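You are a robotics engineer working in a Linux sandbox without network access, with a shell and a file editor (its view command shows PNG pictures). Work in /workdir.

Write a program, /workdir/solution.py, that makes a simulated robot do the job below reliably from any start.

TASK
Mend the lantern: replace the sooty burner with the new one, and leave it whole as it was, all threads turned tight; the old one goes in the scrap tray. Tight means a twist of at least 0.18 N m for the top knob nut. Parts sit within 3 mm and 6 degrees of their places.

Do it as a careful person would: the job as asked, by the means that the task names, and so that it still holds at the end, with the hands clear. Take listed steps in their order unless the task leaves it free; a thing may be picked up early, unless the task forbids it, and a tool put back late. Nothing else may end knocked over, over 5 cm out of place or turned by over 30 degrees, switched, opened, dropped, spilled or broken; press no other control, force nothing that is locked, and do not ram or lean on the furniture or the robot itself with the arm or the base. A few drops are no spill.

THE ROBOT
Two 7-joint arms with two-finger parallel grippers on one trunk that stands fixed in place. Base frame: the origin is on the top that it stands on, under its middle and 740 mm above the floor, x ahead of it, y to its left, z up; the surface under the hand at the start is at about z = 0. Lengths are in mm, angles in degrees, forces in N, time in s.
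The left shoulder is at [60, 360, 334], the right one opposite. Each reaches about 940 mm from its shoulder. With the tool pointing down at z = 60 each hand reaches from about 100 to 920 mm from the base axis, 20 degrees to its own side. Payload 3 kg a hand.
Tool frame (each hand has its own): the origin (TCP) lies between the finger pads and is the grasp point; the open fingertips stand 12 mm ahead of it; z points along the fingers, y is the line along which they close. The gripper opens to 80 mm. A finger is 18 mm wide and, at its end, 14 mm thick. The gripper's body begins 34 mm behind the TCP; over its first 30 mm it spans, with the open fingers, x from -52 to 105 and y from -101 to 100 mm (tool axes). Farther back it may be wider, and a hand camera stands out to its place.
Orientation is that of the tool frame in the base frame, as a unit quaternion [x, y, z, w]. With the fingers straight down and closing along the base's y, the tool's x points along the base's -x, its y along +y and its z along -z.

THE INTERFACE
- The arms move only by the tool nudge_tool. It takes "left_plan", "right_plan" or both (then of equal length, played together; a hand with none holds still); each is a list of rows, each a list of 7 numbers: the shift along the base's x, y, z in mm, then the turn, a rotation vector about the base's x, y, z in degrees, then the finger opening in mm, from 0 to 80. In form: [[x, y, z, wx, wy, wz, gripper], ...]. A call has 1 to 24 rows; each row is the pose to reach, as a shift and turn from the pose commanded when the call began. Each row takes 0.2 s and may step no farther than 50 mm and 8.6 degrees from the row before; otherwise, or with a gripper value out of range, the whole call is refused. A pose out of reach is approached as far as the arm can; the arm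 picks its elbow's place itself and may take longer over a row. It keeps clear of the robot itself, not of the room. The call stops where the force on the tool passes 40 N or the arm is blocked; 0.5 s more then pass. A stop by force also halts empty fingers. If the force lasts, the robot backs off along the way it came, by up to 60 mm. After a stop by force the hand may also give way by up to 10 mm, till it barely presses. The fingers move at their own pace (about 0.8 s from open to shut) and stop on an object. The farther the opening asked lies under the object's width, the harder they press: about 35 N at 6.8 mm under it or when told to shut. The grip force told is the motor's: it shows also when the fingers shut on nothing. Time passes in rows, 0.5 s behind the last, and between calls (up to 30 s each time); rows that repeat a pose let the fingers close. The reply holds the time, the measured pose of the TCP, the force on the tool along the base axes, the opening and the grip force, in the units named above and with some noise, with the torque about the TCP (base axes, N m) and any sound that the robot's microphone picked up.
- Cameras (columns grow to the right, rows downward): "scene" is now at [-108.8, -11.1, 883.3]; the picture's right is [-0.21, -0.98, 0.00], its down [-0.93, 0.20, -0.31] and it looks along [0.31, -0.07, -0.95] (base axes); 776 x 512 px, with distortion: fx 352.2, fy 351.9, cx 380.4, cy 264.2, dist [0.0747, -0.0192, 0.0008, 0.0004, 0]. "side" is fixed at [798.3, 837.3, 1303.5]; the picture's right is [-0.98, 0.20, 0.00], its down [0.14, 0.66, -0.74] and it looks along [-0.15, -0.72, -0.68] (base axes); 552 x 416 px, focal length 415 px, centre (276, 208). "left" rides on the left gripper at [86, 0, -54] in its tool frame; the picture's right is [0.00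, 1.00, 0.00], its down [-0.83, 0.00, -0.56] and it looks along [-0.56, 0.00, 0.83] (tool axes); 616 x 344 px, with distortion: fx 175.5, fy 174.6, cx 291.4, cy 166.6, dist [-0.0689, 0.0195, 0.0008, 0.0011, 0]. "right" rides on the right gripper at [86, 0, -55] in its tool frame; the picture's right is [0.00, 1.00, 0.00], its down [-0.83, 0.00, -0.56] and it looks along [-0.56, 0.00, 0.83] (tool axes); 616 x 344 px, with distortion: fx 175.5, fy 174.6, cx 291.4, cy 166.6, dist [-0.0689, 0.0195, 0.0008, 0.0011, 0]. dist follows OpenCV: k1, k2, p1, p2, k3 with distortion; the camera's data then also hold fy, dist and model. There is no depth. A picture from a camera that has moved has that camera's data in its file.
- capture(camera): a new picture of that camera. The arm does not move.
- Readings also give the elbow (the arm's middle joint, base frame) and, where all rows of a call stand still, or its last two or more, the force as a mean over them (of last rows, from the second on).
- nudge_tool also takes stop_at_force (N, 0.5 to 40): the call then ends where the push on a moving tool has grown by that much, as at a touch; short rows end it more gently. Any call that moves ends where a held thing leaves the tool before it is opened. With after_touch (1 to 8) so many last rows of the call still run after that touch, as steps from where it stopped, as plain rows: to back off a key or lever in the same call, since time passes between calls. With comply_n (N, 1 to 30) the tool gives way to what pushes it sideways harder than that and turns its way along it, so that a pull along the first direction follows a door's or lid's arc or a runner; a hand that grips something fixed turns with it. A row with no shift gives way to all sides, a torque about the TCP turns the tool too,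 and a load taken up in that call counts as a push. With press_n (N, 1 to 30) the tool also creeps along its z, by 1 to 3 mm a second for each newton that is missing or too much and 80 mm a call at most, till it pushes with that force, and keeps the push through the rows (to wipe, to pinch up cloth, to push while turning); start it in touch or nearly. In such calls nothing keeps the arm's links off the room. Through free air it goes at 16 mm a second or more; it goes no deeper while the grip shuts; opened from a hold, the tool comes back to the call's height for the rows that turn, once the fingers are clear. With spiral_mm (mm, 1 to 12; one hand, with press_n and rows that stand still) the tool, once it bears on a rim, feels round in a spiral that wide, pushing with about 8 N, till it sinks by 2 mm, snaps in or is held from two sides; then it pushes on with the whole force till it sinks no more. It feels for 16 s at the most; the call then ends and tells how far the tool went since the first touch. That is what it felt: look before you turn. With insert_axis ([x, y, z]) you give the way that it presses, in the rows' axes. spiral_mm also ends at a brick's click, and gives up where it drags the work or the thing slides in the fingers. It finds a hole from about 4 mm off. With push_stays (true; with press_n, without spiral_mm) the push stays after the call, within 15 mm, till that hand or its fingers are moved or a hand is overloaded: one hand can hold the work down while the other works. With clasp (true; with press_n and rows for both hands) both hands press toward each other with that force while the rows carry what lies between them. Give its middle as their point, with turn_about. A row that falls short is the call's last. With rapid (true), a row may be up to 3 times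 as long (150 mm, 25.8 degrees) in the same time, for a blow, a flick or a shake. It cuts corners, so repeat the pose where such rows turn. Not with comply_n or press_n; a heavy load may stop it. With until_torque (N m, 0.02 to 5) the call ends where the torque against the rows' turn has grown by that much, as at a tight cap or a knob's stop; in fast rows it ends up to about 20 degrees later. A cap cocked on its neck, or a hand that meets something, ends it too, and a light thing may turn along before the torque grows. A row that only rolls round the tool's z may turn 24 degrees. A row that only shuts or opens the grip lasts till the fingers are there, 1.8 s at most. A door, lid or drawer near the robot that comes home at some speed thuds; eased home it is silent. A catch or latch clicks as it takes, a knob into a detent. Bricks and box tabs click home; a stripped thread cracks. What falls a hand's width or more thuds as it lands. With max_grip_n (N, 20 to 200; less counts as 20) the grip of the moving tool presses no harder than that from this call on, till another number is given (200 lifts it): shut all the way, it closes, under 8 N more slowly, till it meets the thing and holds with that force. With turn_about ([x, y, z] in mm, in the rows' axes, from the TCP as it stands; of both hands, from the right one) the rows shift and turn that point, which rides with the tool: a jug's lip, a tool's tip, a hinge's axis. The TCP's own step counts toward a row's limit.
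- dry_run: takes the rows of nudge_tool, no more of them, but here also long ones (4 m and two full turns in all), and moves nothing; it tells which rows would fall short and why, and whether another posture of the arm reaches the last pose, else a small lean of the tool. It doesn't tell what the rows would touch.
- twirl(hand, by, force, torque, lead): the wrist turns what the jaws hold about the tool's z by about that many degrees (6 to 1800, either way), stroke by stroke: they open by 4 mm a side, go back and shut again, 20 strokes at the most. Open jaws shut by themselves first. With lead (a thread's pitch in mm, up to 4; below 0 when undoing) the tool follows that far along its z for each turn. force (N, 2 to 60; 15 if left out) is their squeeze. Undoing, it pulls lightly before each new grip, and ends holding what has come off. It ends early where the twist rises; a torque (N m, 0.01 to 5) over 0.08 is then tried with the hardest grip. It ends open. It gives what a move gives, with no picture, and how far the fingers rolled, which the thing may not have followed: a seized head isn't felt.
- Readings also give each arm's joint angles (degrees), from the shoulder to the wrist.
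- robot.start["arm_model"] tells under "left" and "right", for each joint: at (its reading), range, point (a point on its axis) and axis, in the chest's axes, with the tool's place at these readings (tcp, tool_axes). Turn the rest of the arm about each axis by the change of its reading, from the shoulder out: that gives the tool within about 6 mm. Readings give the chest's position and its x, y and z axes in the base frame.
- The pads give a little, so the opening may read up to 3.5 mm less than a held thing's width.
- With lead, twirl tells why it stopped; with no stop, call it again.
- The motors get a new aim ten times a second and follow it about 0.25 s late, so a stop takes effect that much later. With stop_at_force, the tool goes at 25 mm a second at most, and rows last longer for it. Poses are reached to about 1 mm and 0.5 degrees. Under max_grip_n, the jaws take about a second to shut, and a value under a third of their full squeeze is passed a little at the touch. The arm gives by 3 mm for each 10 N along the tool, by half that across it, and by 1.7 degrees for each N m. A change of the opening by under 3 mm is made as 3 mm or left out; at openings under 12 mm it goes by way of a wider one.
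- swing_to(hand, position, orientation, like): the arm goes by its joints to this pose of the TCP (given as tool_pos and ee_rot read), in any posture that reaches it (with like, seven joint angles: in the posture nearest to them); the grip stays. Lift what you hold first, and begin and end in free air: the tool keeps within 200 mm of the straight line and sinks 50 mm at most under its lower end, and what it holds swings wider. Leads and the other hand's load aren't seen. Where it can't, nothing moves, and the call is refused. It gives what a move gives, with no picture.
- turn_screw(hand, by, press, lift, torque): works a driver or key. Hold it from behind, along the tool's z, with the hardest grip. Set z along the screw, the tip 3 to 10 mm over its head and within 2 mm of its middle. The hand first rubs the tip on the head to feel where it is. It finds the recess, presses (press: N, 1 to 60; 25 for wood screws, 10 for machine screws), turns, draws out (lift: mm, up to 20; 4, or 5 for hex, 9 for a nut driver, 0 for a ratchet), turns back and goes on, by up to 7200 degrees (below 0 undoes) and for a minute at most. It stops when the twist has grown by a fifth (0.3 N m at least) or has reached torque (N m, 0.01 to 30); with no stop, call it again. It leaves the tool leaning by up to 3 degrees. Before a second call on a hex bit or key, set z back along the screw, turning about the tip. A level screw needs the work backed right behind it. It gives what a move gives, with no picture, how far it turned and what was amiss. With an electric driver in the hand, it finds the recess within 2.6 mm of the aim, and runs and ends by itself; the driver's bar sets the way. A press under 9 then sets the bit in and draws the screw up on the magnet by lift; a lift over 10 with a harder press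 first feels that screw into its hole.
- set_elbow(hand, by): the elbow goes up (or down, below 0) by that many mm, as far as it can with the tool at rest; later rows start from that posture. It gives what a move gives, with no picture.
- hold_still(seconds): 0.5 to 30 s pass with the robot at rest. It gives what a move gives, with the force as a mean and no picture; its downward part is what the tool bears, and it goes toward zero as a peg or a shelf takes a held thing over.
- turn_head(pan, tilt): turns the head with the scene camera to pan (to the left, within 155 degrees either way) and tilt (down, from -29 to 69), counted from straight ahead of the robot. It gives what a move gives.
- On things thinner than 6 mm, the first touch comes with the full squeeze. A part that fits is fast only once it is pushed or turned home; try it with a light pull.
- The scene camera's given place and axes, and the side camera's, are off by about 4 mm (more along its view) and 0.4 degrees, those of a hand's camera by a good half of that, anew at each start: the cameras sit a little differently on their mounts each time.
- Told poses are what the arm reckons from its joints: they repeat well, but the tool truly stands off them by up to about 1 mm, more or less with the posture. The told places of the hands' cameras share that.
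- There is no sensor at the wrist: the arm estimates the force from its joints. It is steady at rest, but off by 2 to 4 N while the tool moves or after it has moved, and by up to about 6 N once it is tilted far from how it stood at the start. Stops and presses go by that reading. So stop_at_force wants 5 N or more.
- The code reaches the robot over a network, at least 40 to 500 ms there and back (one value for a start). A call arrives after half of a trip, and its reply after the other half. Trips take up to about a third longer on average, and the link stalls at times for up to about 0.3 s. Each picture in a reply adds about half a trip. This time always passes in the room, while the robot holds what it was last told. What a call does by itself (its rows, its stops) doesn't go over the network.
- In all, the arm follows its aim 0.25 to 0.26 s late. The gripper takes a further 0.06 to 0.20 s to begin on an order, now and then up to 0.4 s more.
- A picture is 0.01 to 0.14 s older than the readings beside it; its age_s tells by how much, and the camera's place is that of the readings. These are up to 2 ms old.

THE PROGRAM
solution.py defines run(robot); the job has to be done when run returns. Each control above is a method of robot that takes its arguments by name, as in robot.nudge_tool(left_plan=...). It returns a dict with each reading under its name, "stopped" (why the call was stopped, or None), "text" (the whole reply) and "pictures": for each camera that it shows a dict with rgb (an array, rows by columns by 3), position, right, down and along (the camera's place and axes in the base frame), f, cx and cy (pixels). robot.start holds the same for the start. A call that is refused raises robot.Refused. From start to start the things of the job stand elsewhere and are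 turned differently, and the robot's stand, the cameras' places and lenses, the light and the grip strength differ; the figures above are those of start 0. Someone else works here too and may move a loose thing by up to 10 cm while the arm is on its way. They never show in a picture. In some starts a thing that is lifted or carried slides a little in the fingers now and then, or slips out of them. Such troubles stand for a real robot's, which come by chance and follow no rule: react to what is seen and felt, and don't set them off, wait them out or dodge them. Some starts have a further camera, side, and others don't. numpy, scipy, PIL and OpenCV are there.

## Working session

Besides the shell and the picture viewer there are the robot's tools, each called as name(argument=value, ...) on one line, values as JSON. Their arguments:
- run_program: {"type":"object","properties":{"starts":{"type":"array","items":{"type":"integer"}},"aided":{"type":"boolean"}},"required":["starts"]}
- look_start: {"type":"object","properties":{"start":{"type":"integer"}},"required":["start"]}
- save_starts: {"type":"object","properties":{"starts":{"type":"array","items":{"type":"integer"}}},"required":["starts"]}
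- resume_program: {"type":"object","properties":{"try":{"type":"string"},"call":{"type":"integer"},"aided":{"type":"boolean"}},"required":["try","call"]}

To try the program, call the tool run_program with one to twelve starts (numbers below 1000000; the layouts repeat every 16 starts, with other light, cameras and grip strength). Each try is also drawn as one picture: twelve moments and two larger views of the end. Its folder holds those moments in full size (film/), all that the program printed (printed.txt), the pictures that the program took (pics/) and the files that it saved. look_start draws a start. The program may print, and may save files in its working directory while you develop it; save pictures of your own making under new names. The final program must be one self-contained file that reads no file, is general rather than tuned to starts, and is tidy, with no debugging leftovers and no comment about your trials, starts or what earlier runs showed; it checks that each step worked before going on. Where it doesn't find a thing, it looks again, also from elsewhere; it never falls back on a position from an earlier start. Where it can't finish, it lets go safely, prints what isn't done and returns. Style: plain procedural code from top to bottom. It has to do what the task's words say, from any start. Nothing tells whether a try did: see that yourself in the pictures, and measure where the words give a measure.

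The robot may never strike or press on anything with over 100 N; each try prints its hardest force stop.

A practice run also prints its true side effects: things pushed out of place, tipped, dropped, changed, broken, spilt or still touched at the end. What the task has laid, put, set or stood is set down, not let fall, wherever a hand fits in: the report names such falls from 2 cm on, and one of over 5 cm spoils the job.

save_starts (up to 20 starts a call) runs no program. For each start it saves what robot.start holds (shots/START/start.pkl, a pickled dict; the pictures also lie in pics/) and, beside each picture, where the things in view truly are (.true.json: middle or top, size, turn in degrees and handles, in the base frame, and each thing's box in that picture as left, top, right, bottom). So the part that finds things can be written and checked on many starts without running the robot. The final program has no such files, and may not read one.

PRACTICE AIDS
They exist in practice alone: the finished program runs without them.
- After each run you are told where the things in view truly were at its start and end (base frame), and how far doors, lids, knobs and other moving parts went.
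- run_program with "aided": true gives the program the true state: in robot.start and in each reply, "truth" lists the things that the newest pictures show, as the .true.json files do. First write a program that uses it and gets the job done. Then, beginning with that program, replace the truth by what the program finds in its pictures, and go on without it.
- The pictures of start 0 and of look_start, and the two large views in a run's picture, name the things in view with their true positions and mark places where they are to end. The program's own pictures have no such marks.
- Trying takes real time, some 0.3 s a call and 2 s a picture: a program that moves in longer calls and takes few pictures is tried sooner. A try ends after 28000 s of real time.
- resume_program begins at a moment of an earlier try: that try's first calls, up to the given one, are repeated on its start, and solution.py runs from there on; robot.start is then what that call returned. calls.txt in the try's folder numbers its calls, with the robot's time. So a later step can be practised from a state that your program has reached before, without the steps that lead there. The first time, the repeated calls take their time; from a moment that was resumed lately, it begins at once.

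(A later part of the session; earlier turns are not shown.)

```bash
cd /workdir; ls; wc -l src/* solution.py; cat dev/build.sh
```

```text
__pycache__
dev
pics
runs
shots
solution.py
src
src_v1
src_v2
src_v3
start0
    53 src/p0_head.py
   187 src/p1_arm.py
   112 src/p2_plan.py
   207 src/p3_move.py
    55 src/p4_know.py
    98 src/p6_see.py
   165 src/p7_match.py
   225 src/p8_find.py
   633 src/p9_job.py
  1831 solution.py
  3566 total
#!/bin/bash
# build.sh aided|logged|final [out]
cd /workdir; OUT=${2:-solution.py}
case $1 in
 aided) set -f; F="src/p[0-9]*.py dev/aided.py dev/hooks.py";;
 logged) set -f; F="src/p[0-9]*.py dev/hooks.py";;
 final) set -f; F="src/p[0-9]*.py";;
esac
python3 - $OUT $F <<'P'
import sys,glob
parts=[open(f).read().strip('\n') for a in sys.argv[2:] for f in sorted(glob.glob(a))]
open(sys.argv[1],'w').write('\n\n\n'.join(parts)+'\n')
P
python3 -m py_compile $OUT && wc -l $OUT
```

```bash
cd /workdir; cat src/p0_head.py src/p1_arm.py src/p2_plan.py
```

```text
"""Mend the lantern: take it apart, change the burner, put it together and tighten the nut.

Lengths are in mm, angles in degrees.  A pose is (x, y, z, heading, tilt): the fingers point
toward the heading, raised from straight down by the tilt, with the hand camera on top.
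"""
from contextlib import suppress
from functools import partial

import cv2
import numpy as np
from scipy.sparse.csgraph import dijkstra
from scipy.spatial.transform import Rotation


class Trouble(Exception):
    """The job cannot go on."""


class Missed(Exception):
    """A step did not work, or a thing was not where it had been: the step has to be planned anew."""


class Dropped(Missed):
    """A part has left the fingers."""


class Blocked(Missed):
    """The working arm has no clear way."""


# The parts on the lantern's rod, from the top down.  seat: height of the foot on the lantern;
# grip: height of the TCP over the foot; back: how far the TCP stays short of the axis, so that the
# rod clears the hand camera; aside: how far short of the rod the camera sees it past the held part;
# width: what the fingers close on; squeeze: their force in N.
PART_KEYS = ('seat', 'height', 'radius', 'grip', 'back', 'aside', 'tilt', 'width', 'squeeze')
PARTS = {name: dict(zip(PART_KEYS, values)) for name, values in {
    'nut': (190, 21, 15, 18, 0, 0, 0, 28.2, 60),
    'shade': (160, 30, 62, 32.5, 0, 96, 30, 39.1, 30),
    'chimney': (149, 23, 25, 20, 0, 50, 30, 49, 25),
    'shield': (145, 17, 33, 20.5, 0, 57, 30, 22, 30),
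    'globe': (75, 70, 29, 63, 0, 82, 50, 57.4, 20),
    'mantle': (99, 36, 14, 27, 0, 55, 50, 26, 20),
    'sooty burner': (75, 24, 17, 28.5, 3, 46, 61, 20.1, 30),
    'burner': (75, 24, 17, 28.5, 3, 82, 61, 20.1, 30)}.items()}
COVERS = ['shade', 'chimney', 'shield', 'globe', 'mantle']
WHOLE = ['burner'] + COVERS[::-1] + ['nut']
ROD_TOP, LEDGE = 198, 188  # the rod's tip, and the foot of its thread
PITCH, THREAD_LENGTH, THREAD_TURN = 1, 6, 2160
TRAY_FLOOR, STAND_TOP = 4, 9
NUT_GRIP = PARTS['nut']['seat'] + PARTS['nut']['grip']
TIGHT = 0.18
GIVE = 0.3  # how far the arm gives along the tool, in mm for each newton

# ---------------------------------------------------------------- the arms

SIDE = {'left': 1, 'right': -1}
OTHER = {'left': 'right', 'right': 'left'}
LOWEST = np.array([-164, -99, -164, 6, -164, -33, -209.])
HIGHEST = np.array([164, 99, 164, 174, 164, 179, 119.])
# The joints and the TCP of the upright right arm, from its shoulder.
POINTS = np.array([[0, 0, 0], [0, 0, 0], [0, 0, 316], [82.5, 0, 316], [0, 0, 700], [0, 0, 700],
                   [-88, 0, 807], [-88, 0, 907.]])
# Its shape as capsules: link, the two ends, radius.  Link 8 is the hand, counted from the TCP.
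CAPSULES = [
    (0, (0, 0, -290), (0, 0, -200), 62), (0, (-90, 0, -285), (-45, 0, -285), 62),
    (1, (0, 0, -170), (0, -20, -90), 60), (1, (0, -40, -50), (0, -75, 0), 58),
    (2, (0, 75, 0), (0, -20, 0), 58), (2, (0, 45, 45), (0, 20, 90), 58), (2, (0, 10, 140), (0, 0, 190), 58),
    (3, (10, 10, 250), (82, 60, 316), 55), (4, (82, 0, 316), (82, -60, 316), 53),
    (4, (45, -35, 350), (10, -10, 385), 55), (5, (0, 0, 440), (0, 10, 490), 57),
    (5, (0, 55, 530), (0, 92, 655), 38), (5, (0, 82, 700), (0, 40, 700), 50),
    (6, (0, -5, 700), (-45, 0, 695), 47), (6, (-88, 0, 665), (-88, 0, 735), 46),
    (7, (-88, 0, 775), (-88, 0, 775), 46), (8, (0, -75, -124), (0, 75, -124), 22),
    (8, (0, -72, -72), (0, 72, -72), 32), (8, (0, -82, -52), (0, 82, -52), 20),
    (8, (-38, -40, -58), (-38, 40, -58), 17), (8, (45, 0, -88), (45, 0, -88), 14),
    (8, (89, 0, -66), (89, 0, -66), 23)]
FINGER = np.array([[0, 7, 2, 11], [0, 13, -14, 12], [0, 20, -28, 13.]])
SWIVELS = np.array([1, 18, -18, 36, -36, 54, -54, 72, -72, 90, -90.])
# Resting postures that keep the shoulder housings and the forearms away from the work.
REST = {'left': np.array([-80, -4, 98, 42, 0, 40, -20.]), 'right': np.array([-112, 12, 107, 48, 0, 42, -20.])}


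def capsule_balls(a, b, radius):
    a, b = np.array(a, float), np.array(b, float)
    count = 1 + int(np.ceil(np.linalg.norm(b - a) / (1.2 * radius)))
    return np.column_stack([np.linspace(a, b, count), np.full(count, radius)])


BALL_LINK = np.concatenate([[c[0]] * len(capsule_balls(*c[1:])) for c in CAPSULES])
BALLS = np.vstack([capsule_balls(*c[1:]) for c in CAPSULES])
# The head's mast with its foot and bracket, and the space behind it, which the arms stay out of.
MAST = np.vstack([capsule_balls((-5, 0, 100), (-145, 0, 850), 22), capsule_balls((0, 0, 0), (0, 0, 45), 52),
                  capsule_balls((-90, 0, 90), (58, 0, 90), 27), capsule_balls((-150, 0, 100), (-290, 0, 850), 60)])
COLUMNS = np.vstack([capsule_balls((60, y, 50), (60, y, 334), 75) for y in (360, -360)])


def wrapped(angle):
    return (np.asarray(angle) + 180) % 360 - 180


def tool_axes(pose):
    """The tool's x, y and z axes as the columns of a matrix."""
    heading, tilt = np.radians(pose[..., 3]), np.radians(pose[..., 4])
    ch, sh, ct, st = np.cos(heading), np.sin(heading), np.cos(tilt), np.sin(tilt)
    return np.stack([np.stack([ch * ct, sh, ch * st], -1), np.stack([sh * ct, -ch, sh * st], -1),
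                     np.stack([st, 0 * st, -ct], -1)], -2)


def link_frames(hand, q):
    """For n postures: the axes (n, 9, 3, 3) and origins (n, 9, 3) of the base, the links and the TCP."""
    axes = np.tile(np.eye(3), (len(q), 9, 1, 1))
    origins = np.tile([60., 360 * SIDE[hand], 334], (len(q), 9, 1))
    for i in range(8):
        axes[:, i + 1] = axes[:, i]
        origins[:, i + 1] = origins[:, i] + axes[:, i] @ (POINTS[i] - POINTS[max(i - 1, 0)])
        if i < 7:
            angle = np.radians(q[:, i:i + 1]) * (1 if i % 2 else -SIDE[hand])
            a, b = (2, 0) if i % 2 else (0, 1)
            axes[:, i + 1, :, a] = np.cos(angle) * axes[:, i, :, a] + np.sin(angle) * axes[:, i, :, b]
            axes[:, i + 1, :, b] = np.cos(angle) * axes[:, i, :, b] - np.sin(angle) * axes[:, i, :, a]
    return axes, origins


def arm_balls(hand, q, gap=80):
    """Balls that cover the arm: centres (n, b, 3), radii and links."""
    axes, origins = link_frames(hand, q)
    finger = FINGER + [0, gap / 2, 0, 0]
    balls = np.vstack([BALLS, finger, finger * [1, -1, 1, 1]])
    link = np.concatenate([BALL_LINK, [8] * 6])
    local = (balls[:, :3] - np.vstack([POINTS[:1], POINTS[:7], POINTS[:1]])[link]) * [1, -SIDE[hand], 1]
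    centres = [origins[:, k, None] + local[link == k] @ axes[:, k].transpose(0, 2, 1) for k in range(9)]
    return np.concatenate(centres, 1), balls[:, 3], link


def track(hand, q, poses, rounds=2):
    """Move the postures to the poses by the least joint motion, as the arm does.

    Also gives a slack that is small where the arm falls short or comes near a singular posture.
    """
    goal = tool_axes(poses)
    for _ in range(rounds):
        axes, origins = link_frames(hand, q)
        spin = np.stack([axes[:, i + 1, :, 1] if i % 2 else -SIDE[hand] * axes[:, i + 1, :, 2] for i in range(7)], 1)
        jacobian = np.concatenate([np.cross(spin, origins[:, 8:] - origins[:, 1:8]), 300 * spin], 2)
        error = np.hstack([poses[:, :3] - origins[:, 8], 150 * np.cross(axes[:, 8], goal, axis=1).sum(2)])
        square = jacobian.transpose(0, 2, 1) @ jacobian + 30 * np.eye(6)
        step = np.degrees(jacobian @ np.linalg.solve(square, error[..., None]))[..., 0]
        q = q + step * np.minimum(1, 20 / (np.abs(step).max(1, keepdims=True) + 1e-9))
    return q, np.minimum(60 - 20 * np.abs(error).max(1), np.sqrt(np.linalg.eigvalsh(square)[:, 0]) / 2 - 24)


def postures(hand, poses):
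    """For each pose a posture for each swivel of the elbow, in one stack (poses x swivels, 7)."""
    poses = np.repeat(poses, len(SWIVELS), 0)
    goal, signs = tool_axes(poses), np.array([-SIDE[hand], 1, -SIDE[hand]])
    wrist = poses[:, :3] - 207 * goal[:, :, 2] - [60, 360 * SIDE[hand], 334]
    way = wrist / np.linalg.norm(wrist, axis=1, keepdims=True)
    span = np.clip(np.linalg.norm(wrist, axis=1) - 50, 230, 690)
    bend = np.degrees(np.arccos((span ** 2 - 326.6 ** 2 - 392.8 ** 2) / (2 * 326.6 * 392.8)))
    lift = np.degrees(np.arccos((span ** 2 + 326.6 ** 2 - 392.8 ** 2) / (2 * 326.6 * span)))
    upper = np.column_stack([np.arctan2(way[:, 1], way[:, 0]), np.radians(75.4 - lift) - np.arcsin(way[:, 2])])
    swivel = Rotation.from_rotvec(way * np.resize(SWIVELS, len(poses))[:, None], degrees=True)
    shoulder = (swivel * Rotation.from_euler('ZY', upper)).as_euler('ZYZ', degrees=True) * signs
    mirrored = wrapped(shoulder * [1, -1, 1] + [180, 0, 180])
    nearer = np.abs(mirrored).sum(1, keepdims=True) < np.abs(shoulder).sum(1, keepdims=True)
    q = np.column_stack([np.where(nearer, mirrored, shoulder), bend + 26.8, np.zeros((len(poses), 3))])
    remaining = link_frames(hand, q)[0][:, 4].transpose(0, 2, 1) @ goal
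    q[:, 4:] = Rotation.from_matrix(remaining).as_euler('ZYZ', degrees=True) * signs
    middle = (LOWEST + HIGHEST) / 2
    return wrapped(track(hand, q, poses, 12)[0] - middle) + middle


def distances(a, b):
    """Between all points of a (..., i, 3) and of b (..., j, 3)."""
    square = (a ** 2).sum(-1)[..., None] + (b ** 2).sum(-1)[..., None, :] - 2 * a @ np.swapaxes(b, -1, -2)
    return np.sqrt(np.maximum(square, 0))


def block_distances(points, blocks):
    """From points to upright blocks with round corners: x, y, turn, half length, half width, radius, top."""
    x, y, turn, length, width, radius, top = np.asarray(blocks, np.float32).reshape(-1, 7).T
    points = points.astype(np.float32)
    dx, dy, c, s = points[..., :1] - x, points[..., 1:2] - y, np.cos(np.radians(turn)), np.sin(np.radians(turn))
    along, across = np.maximum(np.abs(dx * c + dy * s) - length, 0), np.maximum(np.abs(dy * c - dx * s) - width, 0)
    beside, above = np.sqrt(along ** 2 + across ** 2) - radius, points[..., 2:] - top
    return np.sqrt(np.maximum(beside, 0) ** 2 + np.maximum(above, 0) ** 2) + np.minimum(np.maximum(beside, above), 0)


def slack(world, hand, q, gap=80, load=None):
    """How much room each posture has beyond the safety margins.

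    load is the radius of a held part and how far it hangs under the TCP.
    """
    centres, radii, link = arm_balls(hand, q, gap)
    outer, inner, in_hand = link >= 3, link <= 2, link == 8
    tcp = link_frames(hand, q)[1][:, 8]
    other, other_radii, _ = arm_balls(OTHER[hand], world['joints'][OTHER[hand]][None])
    fixed = np.vstack([np.column_stack([other[0], other_radii + 24]), MAST + [0, 0, 0, 18]]).astype(np.float32)
    room = [(distances(centres[:, outer].astype(np.float32), fixed[:, :3]) - fixed[:, 3]).min(2) - radii[outer],
            (distances(centres[:, link >= 6], centres[:, inner]) - radii[inner]).min(2) - radii[link >= 6] - 24,
            np.minimum(q - LOWEST, HIGHEST - q) - 5]
    blocks = np.vstack(list(world['blocks'].values()))
    handled = np.hypot(tcp[:, :1] - blocks[:, 0], tcp[:, 1:2] - blocks[:, 1]) < 12
    apart = block_distances(centres[:, outer], blocks) - (radii + np.where(in_hand, 5, 14))[outer, None]
    room.append(np.where(handled[:, None] & in_hand[outer, None], 99, apart).min(2))
    arm = outer & ~in_hand
    room.append(centres[:, arm, 2] - radii[arm] - 14)
    room += [780 - np.abs(centres[:, outer, 1]) - radii[outer], centres[:, outer, 0] - radii[outer] + 330]
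    if load:
        grown = blocks + [0, 0, 0, 0, 0, load[0], 0]
        room.append(np.where(handled, 99, block_distances(tcp - [0, 0, load[1]], grown) - 5))
        room.append(distances(tcp - [0, 0, load[1] / 2], fixed[:, :3]) - fixed[:, 3] - load[0] + 8)
    return np.hstack(room).min(1)


def between(a, b, mm=45, degrees=7.5):
    """The poses from a (left out) to b in even steps; a and b may be stacks of poses."""
    change = np.abs(b - a)
    steps = max(np.linalg.norm(change[..., :3], axis=-1).max() / mm,
                np.linalg.norm(change[..., 3:], axis=-1).max() / degrees, 1)
    return np.linspace(a, b, int(np.ceil(steps)) + 1)[1:]


def follow(world, hand, q, paths, gap=80, load=None):
    """Play n paths (n, k, 5) from the postures q: the last postures and the least slack on the way."""
    q, least = q.copy(), np.full(len(q), 99.)
    for k in range(1, paths.shape[1]):
        alive = np.flatnonzero(least > -12)
        if len(alive) == 0 or np.allclose(paths[alive, k - 1], paths[alive, k]):
            continue
        for poses in between(paths[alive, k - 1], paths[alive, k], 45, 12):
            keep = least[alive] > -12
            now = alive[keep]
            if len(now):
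                moved, ease = track(hand, q[now], poses[keep], 3)
                smooth = 2 * (32 - np.abs(moved - q[now]).max(1))
                least[now] = np.minimum.reduce([least[now], ease, smooth, slack(world, hand, moved, gap, load)])
                q[now] = moved
    return q, least


# ---------------------------------------------------------------- planning

AMPLE, SCANT = 6, -8
TRAVEL_HEIGHT, SWING_HEIGHT = 245, 330
HEADINGS = np.arange(-180, 180, 5.)


def at_height(poses, z):
    poses = np.array(poses, float)
    poses[..., 2] = z
    return poses


def visits(x, y, steps, headings=HEADINGS):
    """A chain of poses for each place and heading (n, k, 5); a step is (distance back, z, tilt)."""
    back, z, tilt = np.array(steps, float).T
    x, y, headings = (np.reshape(values, (-1, 1)) for values in (x, y, headings))
    x, y = x - back * np.cos(np.radians(headings)), y - back * np.sin(np.radians(headings))
    return np.stack(np.broadcast_arrays(x, y, z, headings, tilt), -1)


def promising(world, hand, chains, costs, gap):
    """The chains, with their costs, that leave room for the hand and the wrist at their lowest pose."""
    poses = chains[:, chains[0, :, 2].argmin()] if len(chains) else np.zeros((0, 5))
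    axes, finger = tool_axes(poses), FINGER + [0, gap / 2, 0, 0]
    balls = np.vstack([BALLS[BALL_LINK == 8], finger, finger * [1, -1, 1, 1], [[0, 0, -132, 55], [0, 0, -200, 55]]])
    centres = poses[:, None, :3] + balls[:, :3] @ axes.transpose(0, 2, 1)
    blocks = np.vstack(list(world['blocks'].values()))
    handled = np.hypot(poses[:, :1] - blocks[:, 0], poses[:, 1:2] - blocks[:, 1]) < 12
    apart = np.where(handled[:, None], 99, block_distances(centres, blocks)).min(2)
    body = np.vstack([MAST + [0, 0, 0, 13], COLUMNS])
    room = (np.minimum(apart, (distances(centres, body[:, :3]) - body[:, 3]).min(2)) - balls[:, 3] - 5).min(1)
    reach = np.linalg.norm(centres[:, -1] - [60, 360 * SIDE[hand], 334], axis=1)
    keep = (room > SCANT) & (reach > 170) & (reach < 790)
    return chains[keep], (costs + np.maximum(2 * AMPLE - room, 0) / 2 + np.maximum(300 - reach, 0) / 40)[keep]


def straight_ways(world, hand, chains, costs, gap, load):
    """Ways up, across and through a chain that keep the arm's posture: (score, slack, path), best first."""
    start, q, found = world['pose'][hand], world['joints'][hand][None], []
    chains = chains.copy()
    turns = wrapped(chains[:, 0, 3] - start[3])
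    chains[..., 3] += (start[3] + turns - chains[:, 0, 3])[:, None]
    costs = costs + np.abs(turns) / 40
    for level, extra in ((max(TRAVEL_HEIGHT, 215 + (load[1] if load else 0)), 0), (380, 2)):
        up = at_height(start, max(level, start[2]))
        risen = q
        for pose in between(start, up):
            risen = track(hand, risen, pose[None], 3)[0]
        if extra and slack(world, hand, risen, gap, load)[0] < 0:
            break
        for batch in np.split(np.argsort(costs)[:1400], [12, 90, 300, 700]):
            if len(batch) == 0 or (found and found[0][0] >= 1.5 * AMPLE - costs[batch[0]] - extra):
                break
            over = at_height(chains[batch, :1], np.maximum(level, chains[batch, :1, 2]))
            paths = np.concatenate([np.broadcast_to(up, over.shape), over, chains[batch]], 1)
            least = follow(world, hand, np.tile(risen, (len(batch), 1)), paths, gap, load)[1]
            found += [(min(room, 2 * AMPLE) - cost - extra, room, path)
                      for room, cost, path in zip(least, costs[batch], paths) if room > SCANT]
            found.sort(key=lambda way: -way[0])
    return found


def swing_slack(world, hand, q, gap, load):
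    """The slack of postures that a swing passes, where the TCP has to stay high."""
    heights = link_frames(hand, np.vstack([world['joints'][hand], q]))[1][:, 8, 2]
    return np.minimum(slack(world, hand, q, gap, load), (heights[1:] - min(270, heights[0] - 25)) / 2)


def joint_way(world, hand, goals, prices, gap, load):
    """The postures on the cheapest clear way in joint space to one of the goals; none if there is no way."""
    dice, ends = world['dice'], np.vstack([world['joints'][hand], goals, REST[hand]])
    vias = ends[0] + (ends[dice.integers(len(ends), size=900)] - ends[0]) * dice.uniform(size=(900, 1))
    vias += dice.normal(0, [32, 28, 32, 28, 20, 20, 20], vias.shape)
    nodes = np.vstack([ends, vias[swing_slack(world, hand, vias, gap, load) > 4 * AMPLE][:120]])
    weights, checked = distances(nodes, nodes) / 70 + 1, set()
    for _ in range(500):
        totals, before = dijkstra(weights, indices=0, return_predecessors=True)
        way = [1 + np.argmin(totals[1:1 + len(goals)] + prices)]
        while way[0] > 0:
            way.insert(0, before[way[0]])
        if way[0] < 0:
            break
        if checked >= set(zip(way, way[1:])):
            return nodes[way[1:]]
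        for i, j in set(zip(way, way[1:])) - checked:
            q = np.linspace(nodes[i], nodes[j], 2 + int(np.abs(nodes[j] - nodes[i]).max() / 6))[1:]
            rooms = swing_slack(world, hand, q, gap, load)
            enough = min(2 * AMPLE, rooms[-1], slack(world, hand, nodes[i][None], gap, load)[0])
            if rooms.min() < min(0, enough - 2):
                weights[i, j] = np.inf
            elif len(checked) < 200:
                weights[i, j] += max(enough - rooms.min(), 0)
            checked.add((i, j))
    return []


def high_postures(world, hand, chains, costs, gap, load, tries=120):
    """Postures above the chains from which they can be played: postures, slack and chain numbers, best first."""
    numbers = np.argsort(costs + world['dice'].uniform(0, 2, len(costs)))[:tries]
    bottom = chains[0, :, 2].argmin()
    q = postures(hand, chains[numbers, bottom])
    numbers = np.repeat(numbers, len(SWIVELS))
    least = np.minimum(slack(world, hand, q, gap, load), track(hand, q, chains[numbers, bottom], 1)[1])
    keep = np.argsort(costs[numbers] - np.minimum(least, 3 * AMPLE))[:150]
    back = chains[numbers[keep], bottom::-1]
    back = np.concatenate([back, at_height(back[:, -1:], np.maximum(back[:, -1:, 2], SWING_HEIGHT))], 1)
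    q, room = follow(world, hand, q[keep], back, gap, load)
    least, numbers = np.minimum(least[keep], room), numbers[keep]
    best = np.argsort(costs[numbers] - np.minimum(least, 3 * AMPLE))[:40]
    best = best[least[best] > SCANT]
    return q[best], least[best], numbers[best]
```

```bash
cd /workdir; cat src/p3_move.py src/p4_know.py src/p6_see.py
```

```text
# ---------------------------------------------------------------- moving


def note(world, reply):
    world['reply'] = reply
    for hand in SIDE:
        world['joints'][hand] = np.array(reply[hand + '_joint angles'], float)
    return reply


def tool(world, hand):
    """The measured place and axes of a tool."""
    reply = world['reply']
    return np.array(reply[hand + '_tool_pos'], float), Rotation.from_quat(reply[hand + '_ee_rot']).as_matrix()


def aim_here(world, hand):
    """Take the measured pose as the commanded one, as the robot does after a stop."""
    place, axes = world['aim'][hand] = tool(world, hand)
    heading, tilt = np.degrees(np.arctan2([axes[0, 1], axes[2, 0]], [-axes[1, 1], -axes[2, 2]]))
    world['pose'][hand] = np.array([*place, heading, tilt])


def aim_at(world, pose):
    """Note the pose that the working hand has been told."""
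    world['pose'][world['hand']], world['aim'][world['hand']] = pose, (pose[:3], tool_axes(pose))


def nudge(world, rows, **options):
    return note(world, world['robot'].nudge_tool(**{world['hand'] + '_plan': np.array(rows, float).tolist()}, **options))


def rows_to(world, poses):
    place, axes = world['aim'][world['hand']]
    turns = Rotation.from_matrix(tool_axes(poses) @ axes.T).as_rotvec(degrees=True)
    for i in range(1, len(turns)):
        if np.linalg.norm(turns[i] - turns[i - 1]) > 180:
            turns[i] *= 1 - 360 / np.linalg.norm(turns[i])
    return np.column_stack([poses[:, :3] - place, turns, np.full(len(poses), world['gap'][world['hand']])])


def check_held(world):
    """Raise Dropped if the part that the hand should hold has left it."""
    name = world['held']
    if name and world['reply'][world['hand'] + '_finger_gap'] < PARTS[name]['width'] - 5:
        world['held'] = None
        raise Dropped(name)


def glide(world, path, mm=45, **options):
    """Move the working hand through the poses; gives False if it was stopped or held back."""
    hand = world['hand']
    path = np.vstack([world['pose'][hand], path])
    path[:, 3] += path[0, 3] + wrapped(path[1, 3] - path[0, 3]) - path[1, 3]
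    path[0] = world['pose'][hand]
    legs = [between(a, b, mm) for a, b in zip(path, path[1:]) if not np.allclose(a, b, atol=0.05)]
    poses = np.vstack([np.vstack([leg, leg[-1:]]) for leg in legs])[:-1] if legs else path[-1:]
    while len(poses):
        turned = np.abs(poses[:24, 3:] - world['pose'][hand][3:]).sum(1) > 95
        count = turned.argmax() if turned.any() else 24
        reply = nudge(world, rows_to(world, poses[:count]), **options)
        last, poses = poses[:count][-1], poses[count:]
        aim_at(world, last)
        stopped = reply['stopped'] or 'out of reach' in reply['text']
        if stopped or np.linalg.norm(tool(world, hand)[0] - last[:3]) > 6:
            aim_here(world, hand)
            check_held(world)
            return False
    check_held(world)
    return True


def here(world, **changes):
    """The commanded pose of the working hand with some of x, y, z, heading and tilt changed."""
    pose = world['pose'][world['hand']].copy()
    for i, key in enumerate(('x', 'y', 'z', 'heading', 'tilt')):
        pose[i] = changes.get(key, pose[i])
    return pose


def set_gap(world, gap, **options):
    """Open or shut the fingers and give the opening that they reach."""
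    world['gap'][world['hand']] = gap
    nudge(world, [[0, 0, 0, 0, 0, 0, gap]], **options)
    return world['reply'][world['hand'] + '_finger_gap']


def swing(world, hand, way):
    """Swing through the postures in stretches that are nearly straight; gives False if the robot refuses."""
    for goal in way:
        start = world['joints'][hand]
        for count in (1, 2, 3, 4):
            tcp = link_frames(hand, np.linspace(start, goal, 2 * count + 1))[1][:, 8]
            sag = np.minimum(tcp[:-1:2, 2], tcp[2::2, 2]) - tcp[1::2, 2]
            if np.linalg.norm(tcp[1::2] - (tcp[:-1:2] + tcp[2::2]) / 2, axis=1).max() < 130 and sag.max() < 25:
                break
        for q in np.linspace(start, goal, count + 1)[1:]:
            axes, origins = link_frames(hand, q[None])
            try:
                reply = note(world, world['robot'].swing_to(
                    hand=hand, position=origins[0, 8].tolist(), like=q.tolist(),
                    orientation=Rotation.from_matrix(axes[0, 8]).as_quat().tolist()))
            except world['robot'].Refused:
                return False
            aim_here(world, hand)
            check_held(world)
            if reply['stopped'] or np.abs(world['joints'][hand] - q).max() > 25:
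                return False
    return True


def open_gap(part):
    return min(80, part['width'] + 24)


def load_of(world):
    """The finger opening to allow for, and the radius and hang of the held part."""
    part = PARTS.get(world['held'])
    if part:
        return open_gap(part), (part['radius'], part['grip'])
    return world['gap'][world['hand']], None


def rise(world):
    """Bring the working hand up to where it may swing."""
    x, y, z, heading, tilt = here(world)
    if z < SWING_HEIGHT - 20:
        dx, dy, turn = (grid.ravel() for grid in np.meshgrid([0, 70, -70], [0, 70, -70], [0, 20, -20]))
        chains = visits(x + dx, y + dy, [(0, SWING_HEIGHT, tilt)], heading + turn)
        ways = straight_ways(world, world['hand'], chains, np.hypot(dx, dy) / 40, *load_of(world))
        glide(world, ways[0][2] if ways and ways[0][1] > 0 else [here(world, z=max(z, TRAVEL_HEIGHT))])


def rest(world, hand):
    """Put an arm in its resting posture, well above the work."""
    world['hand'] = hand
    for _ in range(4):
        q = world['joints'][hand]
        if np.abs(q - REST[hand]).max() < 12:
            return
        rise(world)
        swing(world, hand, joint_way(world, hand, REST[hand][None], 0, *load_of(world)))
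    raise Trouble('the %s arm found no way to its resting place' % hand)


def use(world, hand):
    if hand != world['hand']:
        rest(world, world['hand'])
        world['hand'] = hand


def reachable(world, path):
    """Ask the robot whether the arm would get through the path."""
    path = np.vstack([here(world), path])
    poses = np.vstack([between(a, b, 1000, 80) for a, b in zip(path, path[1:])])
    reply = world['robot'].dry_run(**{world['hand'] + '_plan': rows_to(world, poses[:24]).tolist()})
    return 'fall short' not in reply['text']


def visit(world, chains, costs=0, upto=0):
    """Take the working hand to the best of the chains, as far as its pose number upto; gives that chain."""
    hand, (gap, load), needed = world['hand'], load_of(world), AMPLE
    chains, costs = promising(world, hand, chains, costs, gap)
    for attempt in range(6 if len(chains) else 0):
        level = np.abs(tool_axes(here(world)) - world['aim'][hand][1]).max() < 0.08 and here(world)[2] < 700
        ways = straight_ways(world, hand, chains, costs, gap, load) if level else []
        score, room = ways[0][:2] if ways else (-99, -99)
        if room < needed or score < AMPLE - 5 - costs.min():
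            rooms, numbers = high_postures(world, hand, chains, costs, gap, load)[1:]
            better = len(rooms) and attempt < 2 and min(rooms[0], 2 * AMPLE) - costs[numbers[0]] > score + 5
        else:
            better = False
        path = None if better else next((way[2] for way in ways[:4] if reachable(world, way[2])), None)
        if path is not None:
            if glide(world, path[:3 + upto]):
                path[:, 3] += here(world)[3] - path[2 + upto, 3]
                return path[2:]
            glide(world, [here(world, z=max(here(world)[2], TRAVEL_HEIGHT))], 20)
            continue
        rise(world)
        high, rooms, numbers = high_postures(world, hand, chains, costs, gap, load)
        if len(high):
            prices = costs[numbers] - np.minimum(rooms, 3 * AMPLE)
            swing(world, hand, joint_way(world, hand, high, prices, gap, load))
        needed = 0
    raise Blocked('the %s arm found no clear way' % hand)


def room_for(world, hand, chains, costs, gap):
    """How much room a hand has for the best few of the chains, with the other arm at rest."""
    chains, costs = promising(world, hand, chains, costs, gap)
    rooms = high_postures(dict(world, joints=REST), hand, chains, costs, gap, None)[1] if len(chains) else []
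    return np.sort(np.append(rooms, [SCANT - 20] * 3))[-3:].mean()


def best_hand(world, gap, *errands):
    """The hand with the most room for all the errands (chains and costs), and that room.

    The hand at work is kept if it has enough.
    """
    rooms = {}
    for hand in (world['hand'], OTHER[world['hand']]):
        rooms[hand] = min(room_for(world, hand, *errand, gap) for errand in errands) - 3 * len(rooms) - world['doubt'][hand]
        if rooms[hand] >= AMPLE:
            break
    hand = max(rooms, key=rooms.get)
    return hand, rooms[hand]
# ---------------------------------------------------------------- where things are

# The feet of the mast and of the arms, as blocks.
FEET = np.array([[0, 0, 0, 35, 0, 55, 100], [20, 360, 0, 55, 35, 62, 140], [20, -360, 0, 55, 35, 62, 140]])


def pieces_of(world, name):
    """A thing as a list of names and heights.  The lantern's top part may have caught above its seat."""
    stack = world['stack'] if name == 'lantern' else []
    return [(name, 0)] + [(part, PARTS[part]['seat'] + world['raised'] * (part == stack[-1])) for part in stack]


def record(world, name, x, y, foot, turn=0, lean=0):
    """Note where a thing is, and the room that it takes.  A leaning part counts as upright about its middle."""
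    world['where'][name], world['stance'][name] = np.array([x, y, foot], float), (turn, lean)
    if name == 'lantern':
        blocks = [[x, y, 0, 0, 0, 56, 62], [x, y, 0, 0, 0, 36, 81], [x, y, 0, 0, 0, 8, ROD_TOP]]
        for part, seat in pieces_of(world, name)[1:]:
            record(world, part, x, y, seat)
    elif name == 'leaflet':
        k, across = np.arange(8), np.radians(turn + 90)
        near, far = 19 * k - 88, np.maximum(56, 97 - 19 * k)
        blocks = np.column_stack(np.broadcast_arrays(
            x + (near + far) / 2 * np.cos(across), y + (near + far) / 2 * np.sin(across), turn,
            210, (far - near) / 2, 6, 33.5 * (k + 1)))
    elif name == 'tray':
        blocks = [[x, y, turn, 68, 53, 2, 30]]
    elif name == 'stand':
        blocks = [[x, y, turn, 50, 50, 0, 13], [x, y, 0, 0, 0, 3, 21]]
    else:
        radius, half, slant = PARTS[name]['radius'], PARTS[name]['height'] / 2, abs(np.sin(np.radians(lean)))
        blocks = [[x, y, 0, 0, 0, np.hypot(radius, half * slant), foot + half + max(half, radius * slant)]]
    world['blocks'][name] = np.array(blocks, float)


def forget(world, name):
    world['blocks'].pop(name, None)
    if name in world['stack']:
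        world['stack'].remove(name)
        world['raised'] = 0


def put_on(world, name, raised=0):
    world['stack'].append(name)
    world['raised'] = raised
    record(world, 'lantern', *world['where']['lantern'])


def note_room(world):
    """Keep the arms off what stands on the far side of the table, and off the wall at its left end."""
    wall = max(442, world['where'].get('tray', [0, 0])[1] + 215)
    world['blocks']['room'] = np.array([[750, -750, 0, 300, 500, 0, 115], [1000, 0, 0, 300, 900, 0, 200],
                                        [672, wall + 500, 0, 500, 500, 0, 2000.]])


# ---------------------------------------------------------------- pictures

# Where a finger's dark pad meets its white body, counted from the pad's face: pairs of ends.
PAD_EDGES = np.array([[[8.6, 9, 9.6], [8.6, 9, -2.9]], [[7.6, 9, -4.4], [-8.4, 9, -4.4]]])
# The corners of a finger's tip and of its slanting shank.
FINGER_CORNERS = [[[x, y, z] for x in (-10, 9.5) for y in (0, 15) for z in (-5.5, 13)],
                  [[x, y, z] for x in (-10, 9.5) for y, z in ((8, -4), (16, -3), (29, -21), (29, -39), (7, -39))]]


def project(view, points):
    """The pixels (..., 2) at which points of the base frame appear; far outside for those behind the camera."""
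    local = (np.asarray(points, np.float32) - view['place'].astype(np.float32)) @ view['axes'].astype(np.float32)
    depth = np.maximum(local[..., 2], 1e-3)
    x, y = np.clip(local[..., 0] / depth, -2.6, 2.6), np.clip(local[..., 1] / depth, -2.6, 2.6)
    k1, k2, p1, p2, k3 = view.get('dist', [0] * 5)
    square = x * x + y * y
    near = np.minimum(square, 5)
    scale = 1 + near * (k1 + near * (k2 + near * k3))
    return np.stack([view['cx'] + view['f'] * (x * scale + 2 * p1 * x * y + p2 * (square + 2 * x * x)),
                     view['cy'] + view.get('fy', view['f']) * (y * scale + 2 * p2 * x * y + p1 * (square + 2 * y * y))], -1)


def sample(image, pixels):
    """The image's values at the pixels; zero outside."""
    rows = pixels.reshape(-1, pixels.shape[-2], 2).astype(np.float32)
    values = [cv2.remap(image, rows[i:i + 30000], None, cv2.INTER_LINEAR) for i in range(0, len(rows), 30000)]
    return np.concatenate(values).reshape(pixels.shape[:-1] + image.shape[2:])


def grid(*axes):
    return np.stack(np.meshgrid(*axes, indexing='ij'), -1).reshape(-1, len(axes))


def climb(score, start, steps, rounds=7):
    """Raise the score from the start by trying ever finer steps in all its numbers; score takes a stack."""
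    best = np.array(start, float)
    moves = grid(*[[-step, 0, step] if step else [0] for step in steps])
    for k in range(rounds):
        for _ in range(4):
            move = moves[np.argmax(score(best + moves * 0.6 ** k) - 1e-9 * np.abs(moves).sum(1))]
            best += move * 0.6 ** k
            if not move.any():
                break
    return best


def mount_error(view, gap):
    """How far a hand camera sits from its told place, in the tool's axes, as the fingers in its picture show."""
    grey = cv2.GaussianBlur(view['colour'].mean(2), (0, 0), 0.6)
    edges = np.linspace(PAD_EDGES[:, 0], PAD_EDGES[:, 1], 10).reshape(-1, 3) + [0, gap / 2, 0]
    outward = np.tile([[0, 0.8, 0], [0, 0.8, -0.4]], (10, 1))
    points = np.vstack([edges + outward, edges - outward])
    points = np.vstack([points, points * [1, -1, 1]])

    def contrast(errors):
        values = sample(grey, project(view, view['tcp'] + (points - errors[:, None]) @ view['tool'].T))
        light, dark = values.reshape(len(errors), 2, 2, -1).transpose(2, 0, 1, 3)
        return ((light - dark) / (light + dark).mean(2, keepdims=True).clip(0.05)).mean((1, 2))

    errors = grid(*[np.arange(-9, 9.1, 1)] * 3)
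    return climb(contrast, errors[contrast(errors).argmax()], [0.8] * 3)


def edge_maps(colour):
    """The direction in which the colour changes, as cosine and sine of twice its angle, weighted in three ways."""
    smooth = cv2.GaussianBlur(np.sqrt(colour + 0.05), (0, 0), 0.6)
    gx, gy = cv2.Scharr(smooth, -1, 1, 0) / 32, cv2.Scharr(smooth, -1, 0, 1) / 32
    doubled = np.dstack([(gx * gx - gy * gy).sum(2), (2 * gx * gy).sum(2)])
    strength = (gx * gx + gy * gy).sum(2, keepdims=True) + 0.02 ** 2
    return {'plain': doubled / strength, 'broad': cv2.GaussianBlur(doubled / strength, (0, 0), 1.2),
            'sharp': doubled / strength ** 0.75}


def tones(rgb):
    """Each pixel's blueness, redness and brightness as logarithms, counted from those of the table's wood."""
    red, green, blue = np.log(cv2.GaussianBlur(rgb.astype(np.float32), (0, 0), 0.8) + 2).transpose(2, 0, 1)
    tone = np.dstack([blue - green, red - green, green])
    wood = (np.abs(tone[..., 0] + 0.42) < 0.22) & (np.abs(tone[..., 1] - 0.33) < 0.17)
    return tone - (np.median(tone[wood], 0) if wood.mean() > 0.02 else np.float32([-0.36, 0.33, np.median(green)]))


def blank_out(view, points):
    """Mark the part of the picture that a body with these corners hides."""
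    cv2.fillConvexPoly(view['free'], cv2.convexHull(project(view, points).round().astype(np.int32)), 0)


def blank_gripper(view, gap):
    view['free'][int(view['cy'] + 0.77 * view['f']):] = 0
    for side in (1, -1):
        for corners in FINGER_CORNERS:
            blank_out(view, view['tcp'] + ((np.array(corners) + [0, gap / 2, 0]) * [1, side, 1]) @ view['tool'].T)


def blank_balls(view, centres, radii):
    around = ring(1, 0, 12) @ view['axes'].T
    for centre, radius in zip(centres, radii):
        if (centre - view['place']) @ view['axes'][:, 2] > radius + 20:
            blank_out(view, centre + radius * around)
```

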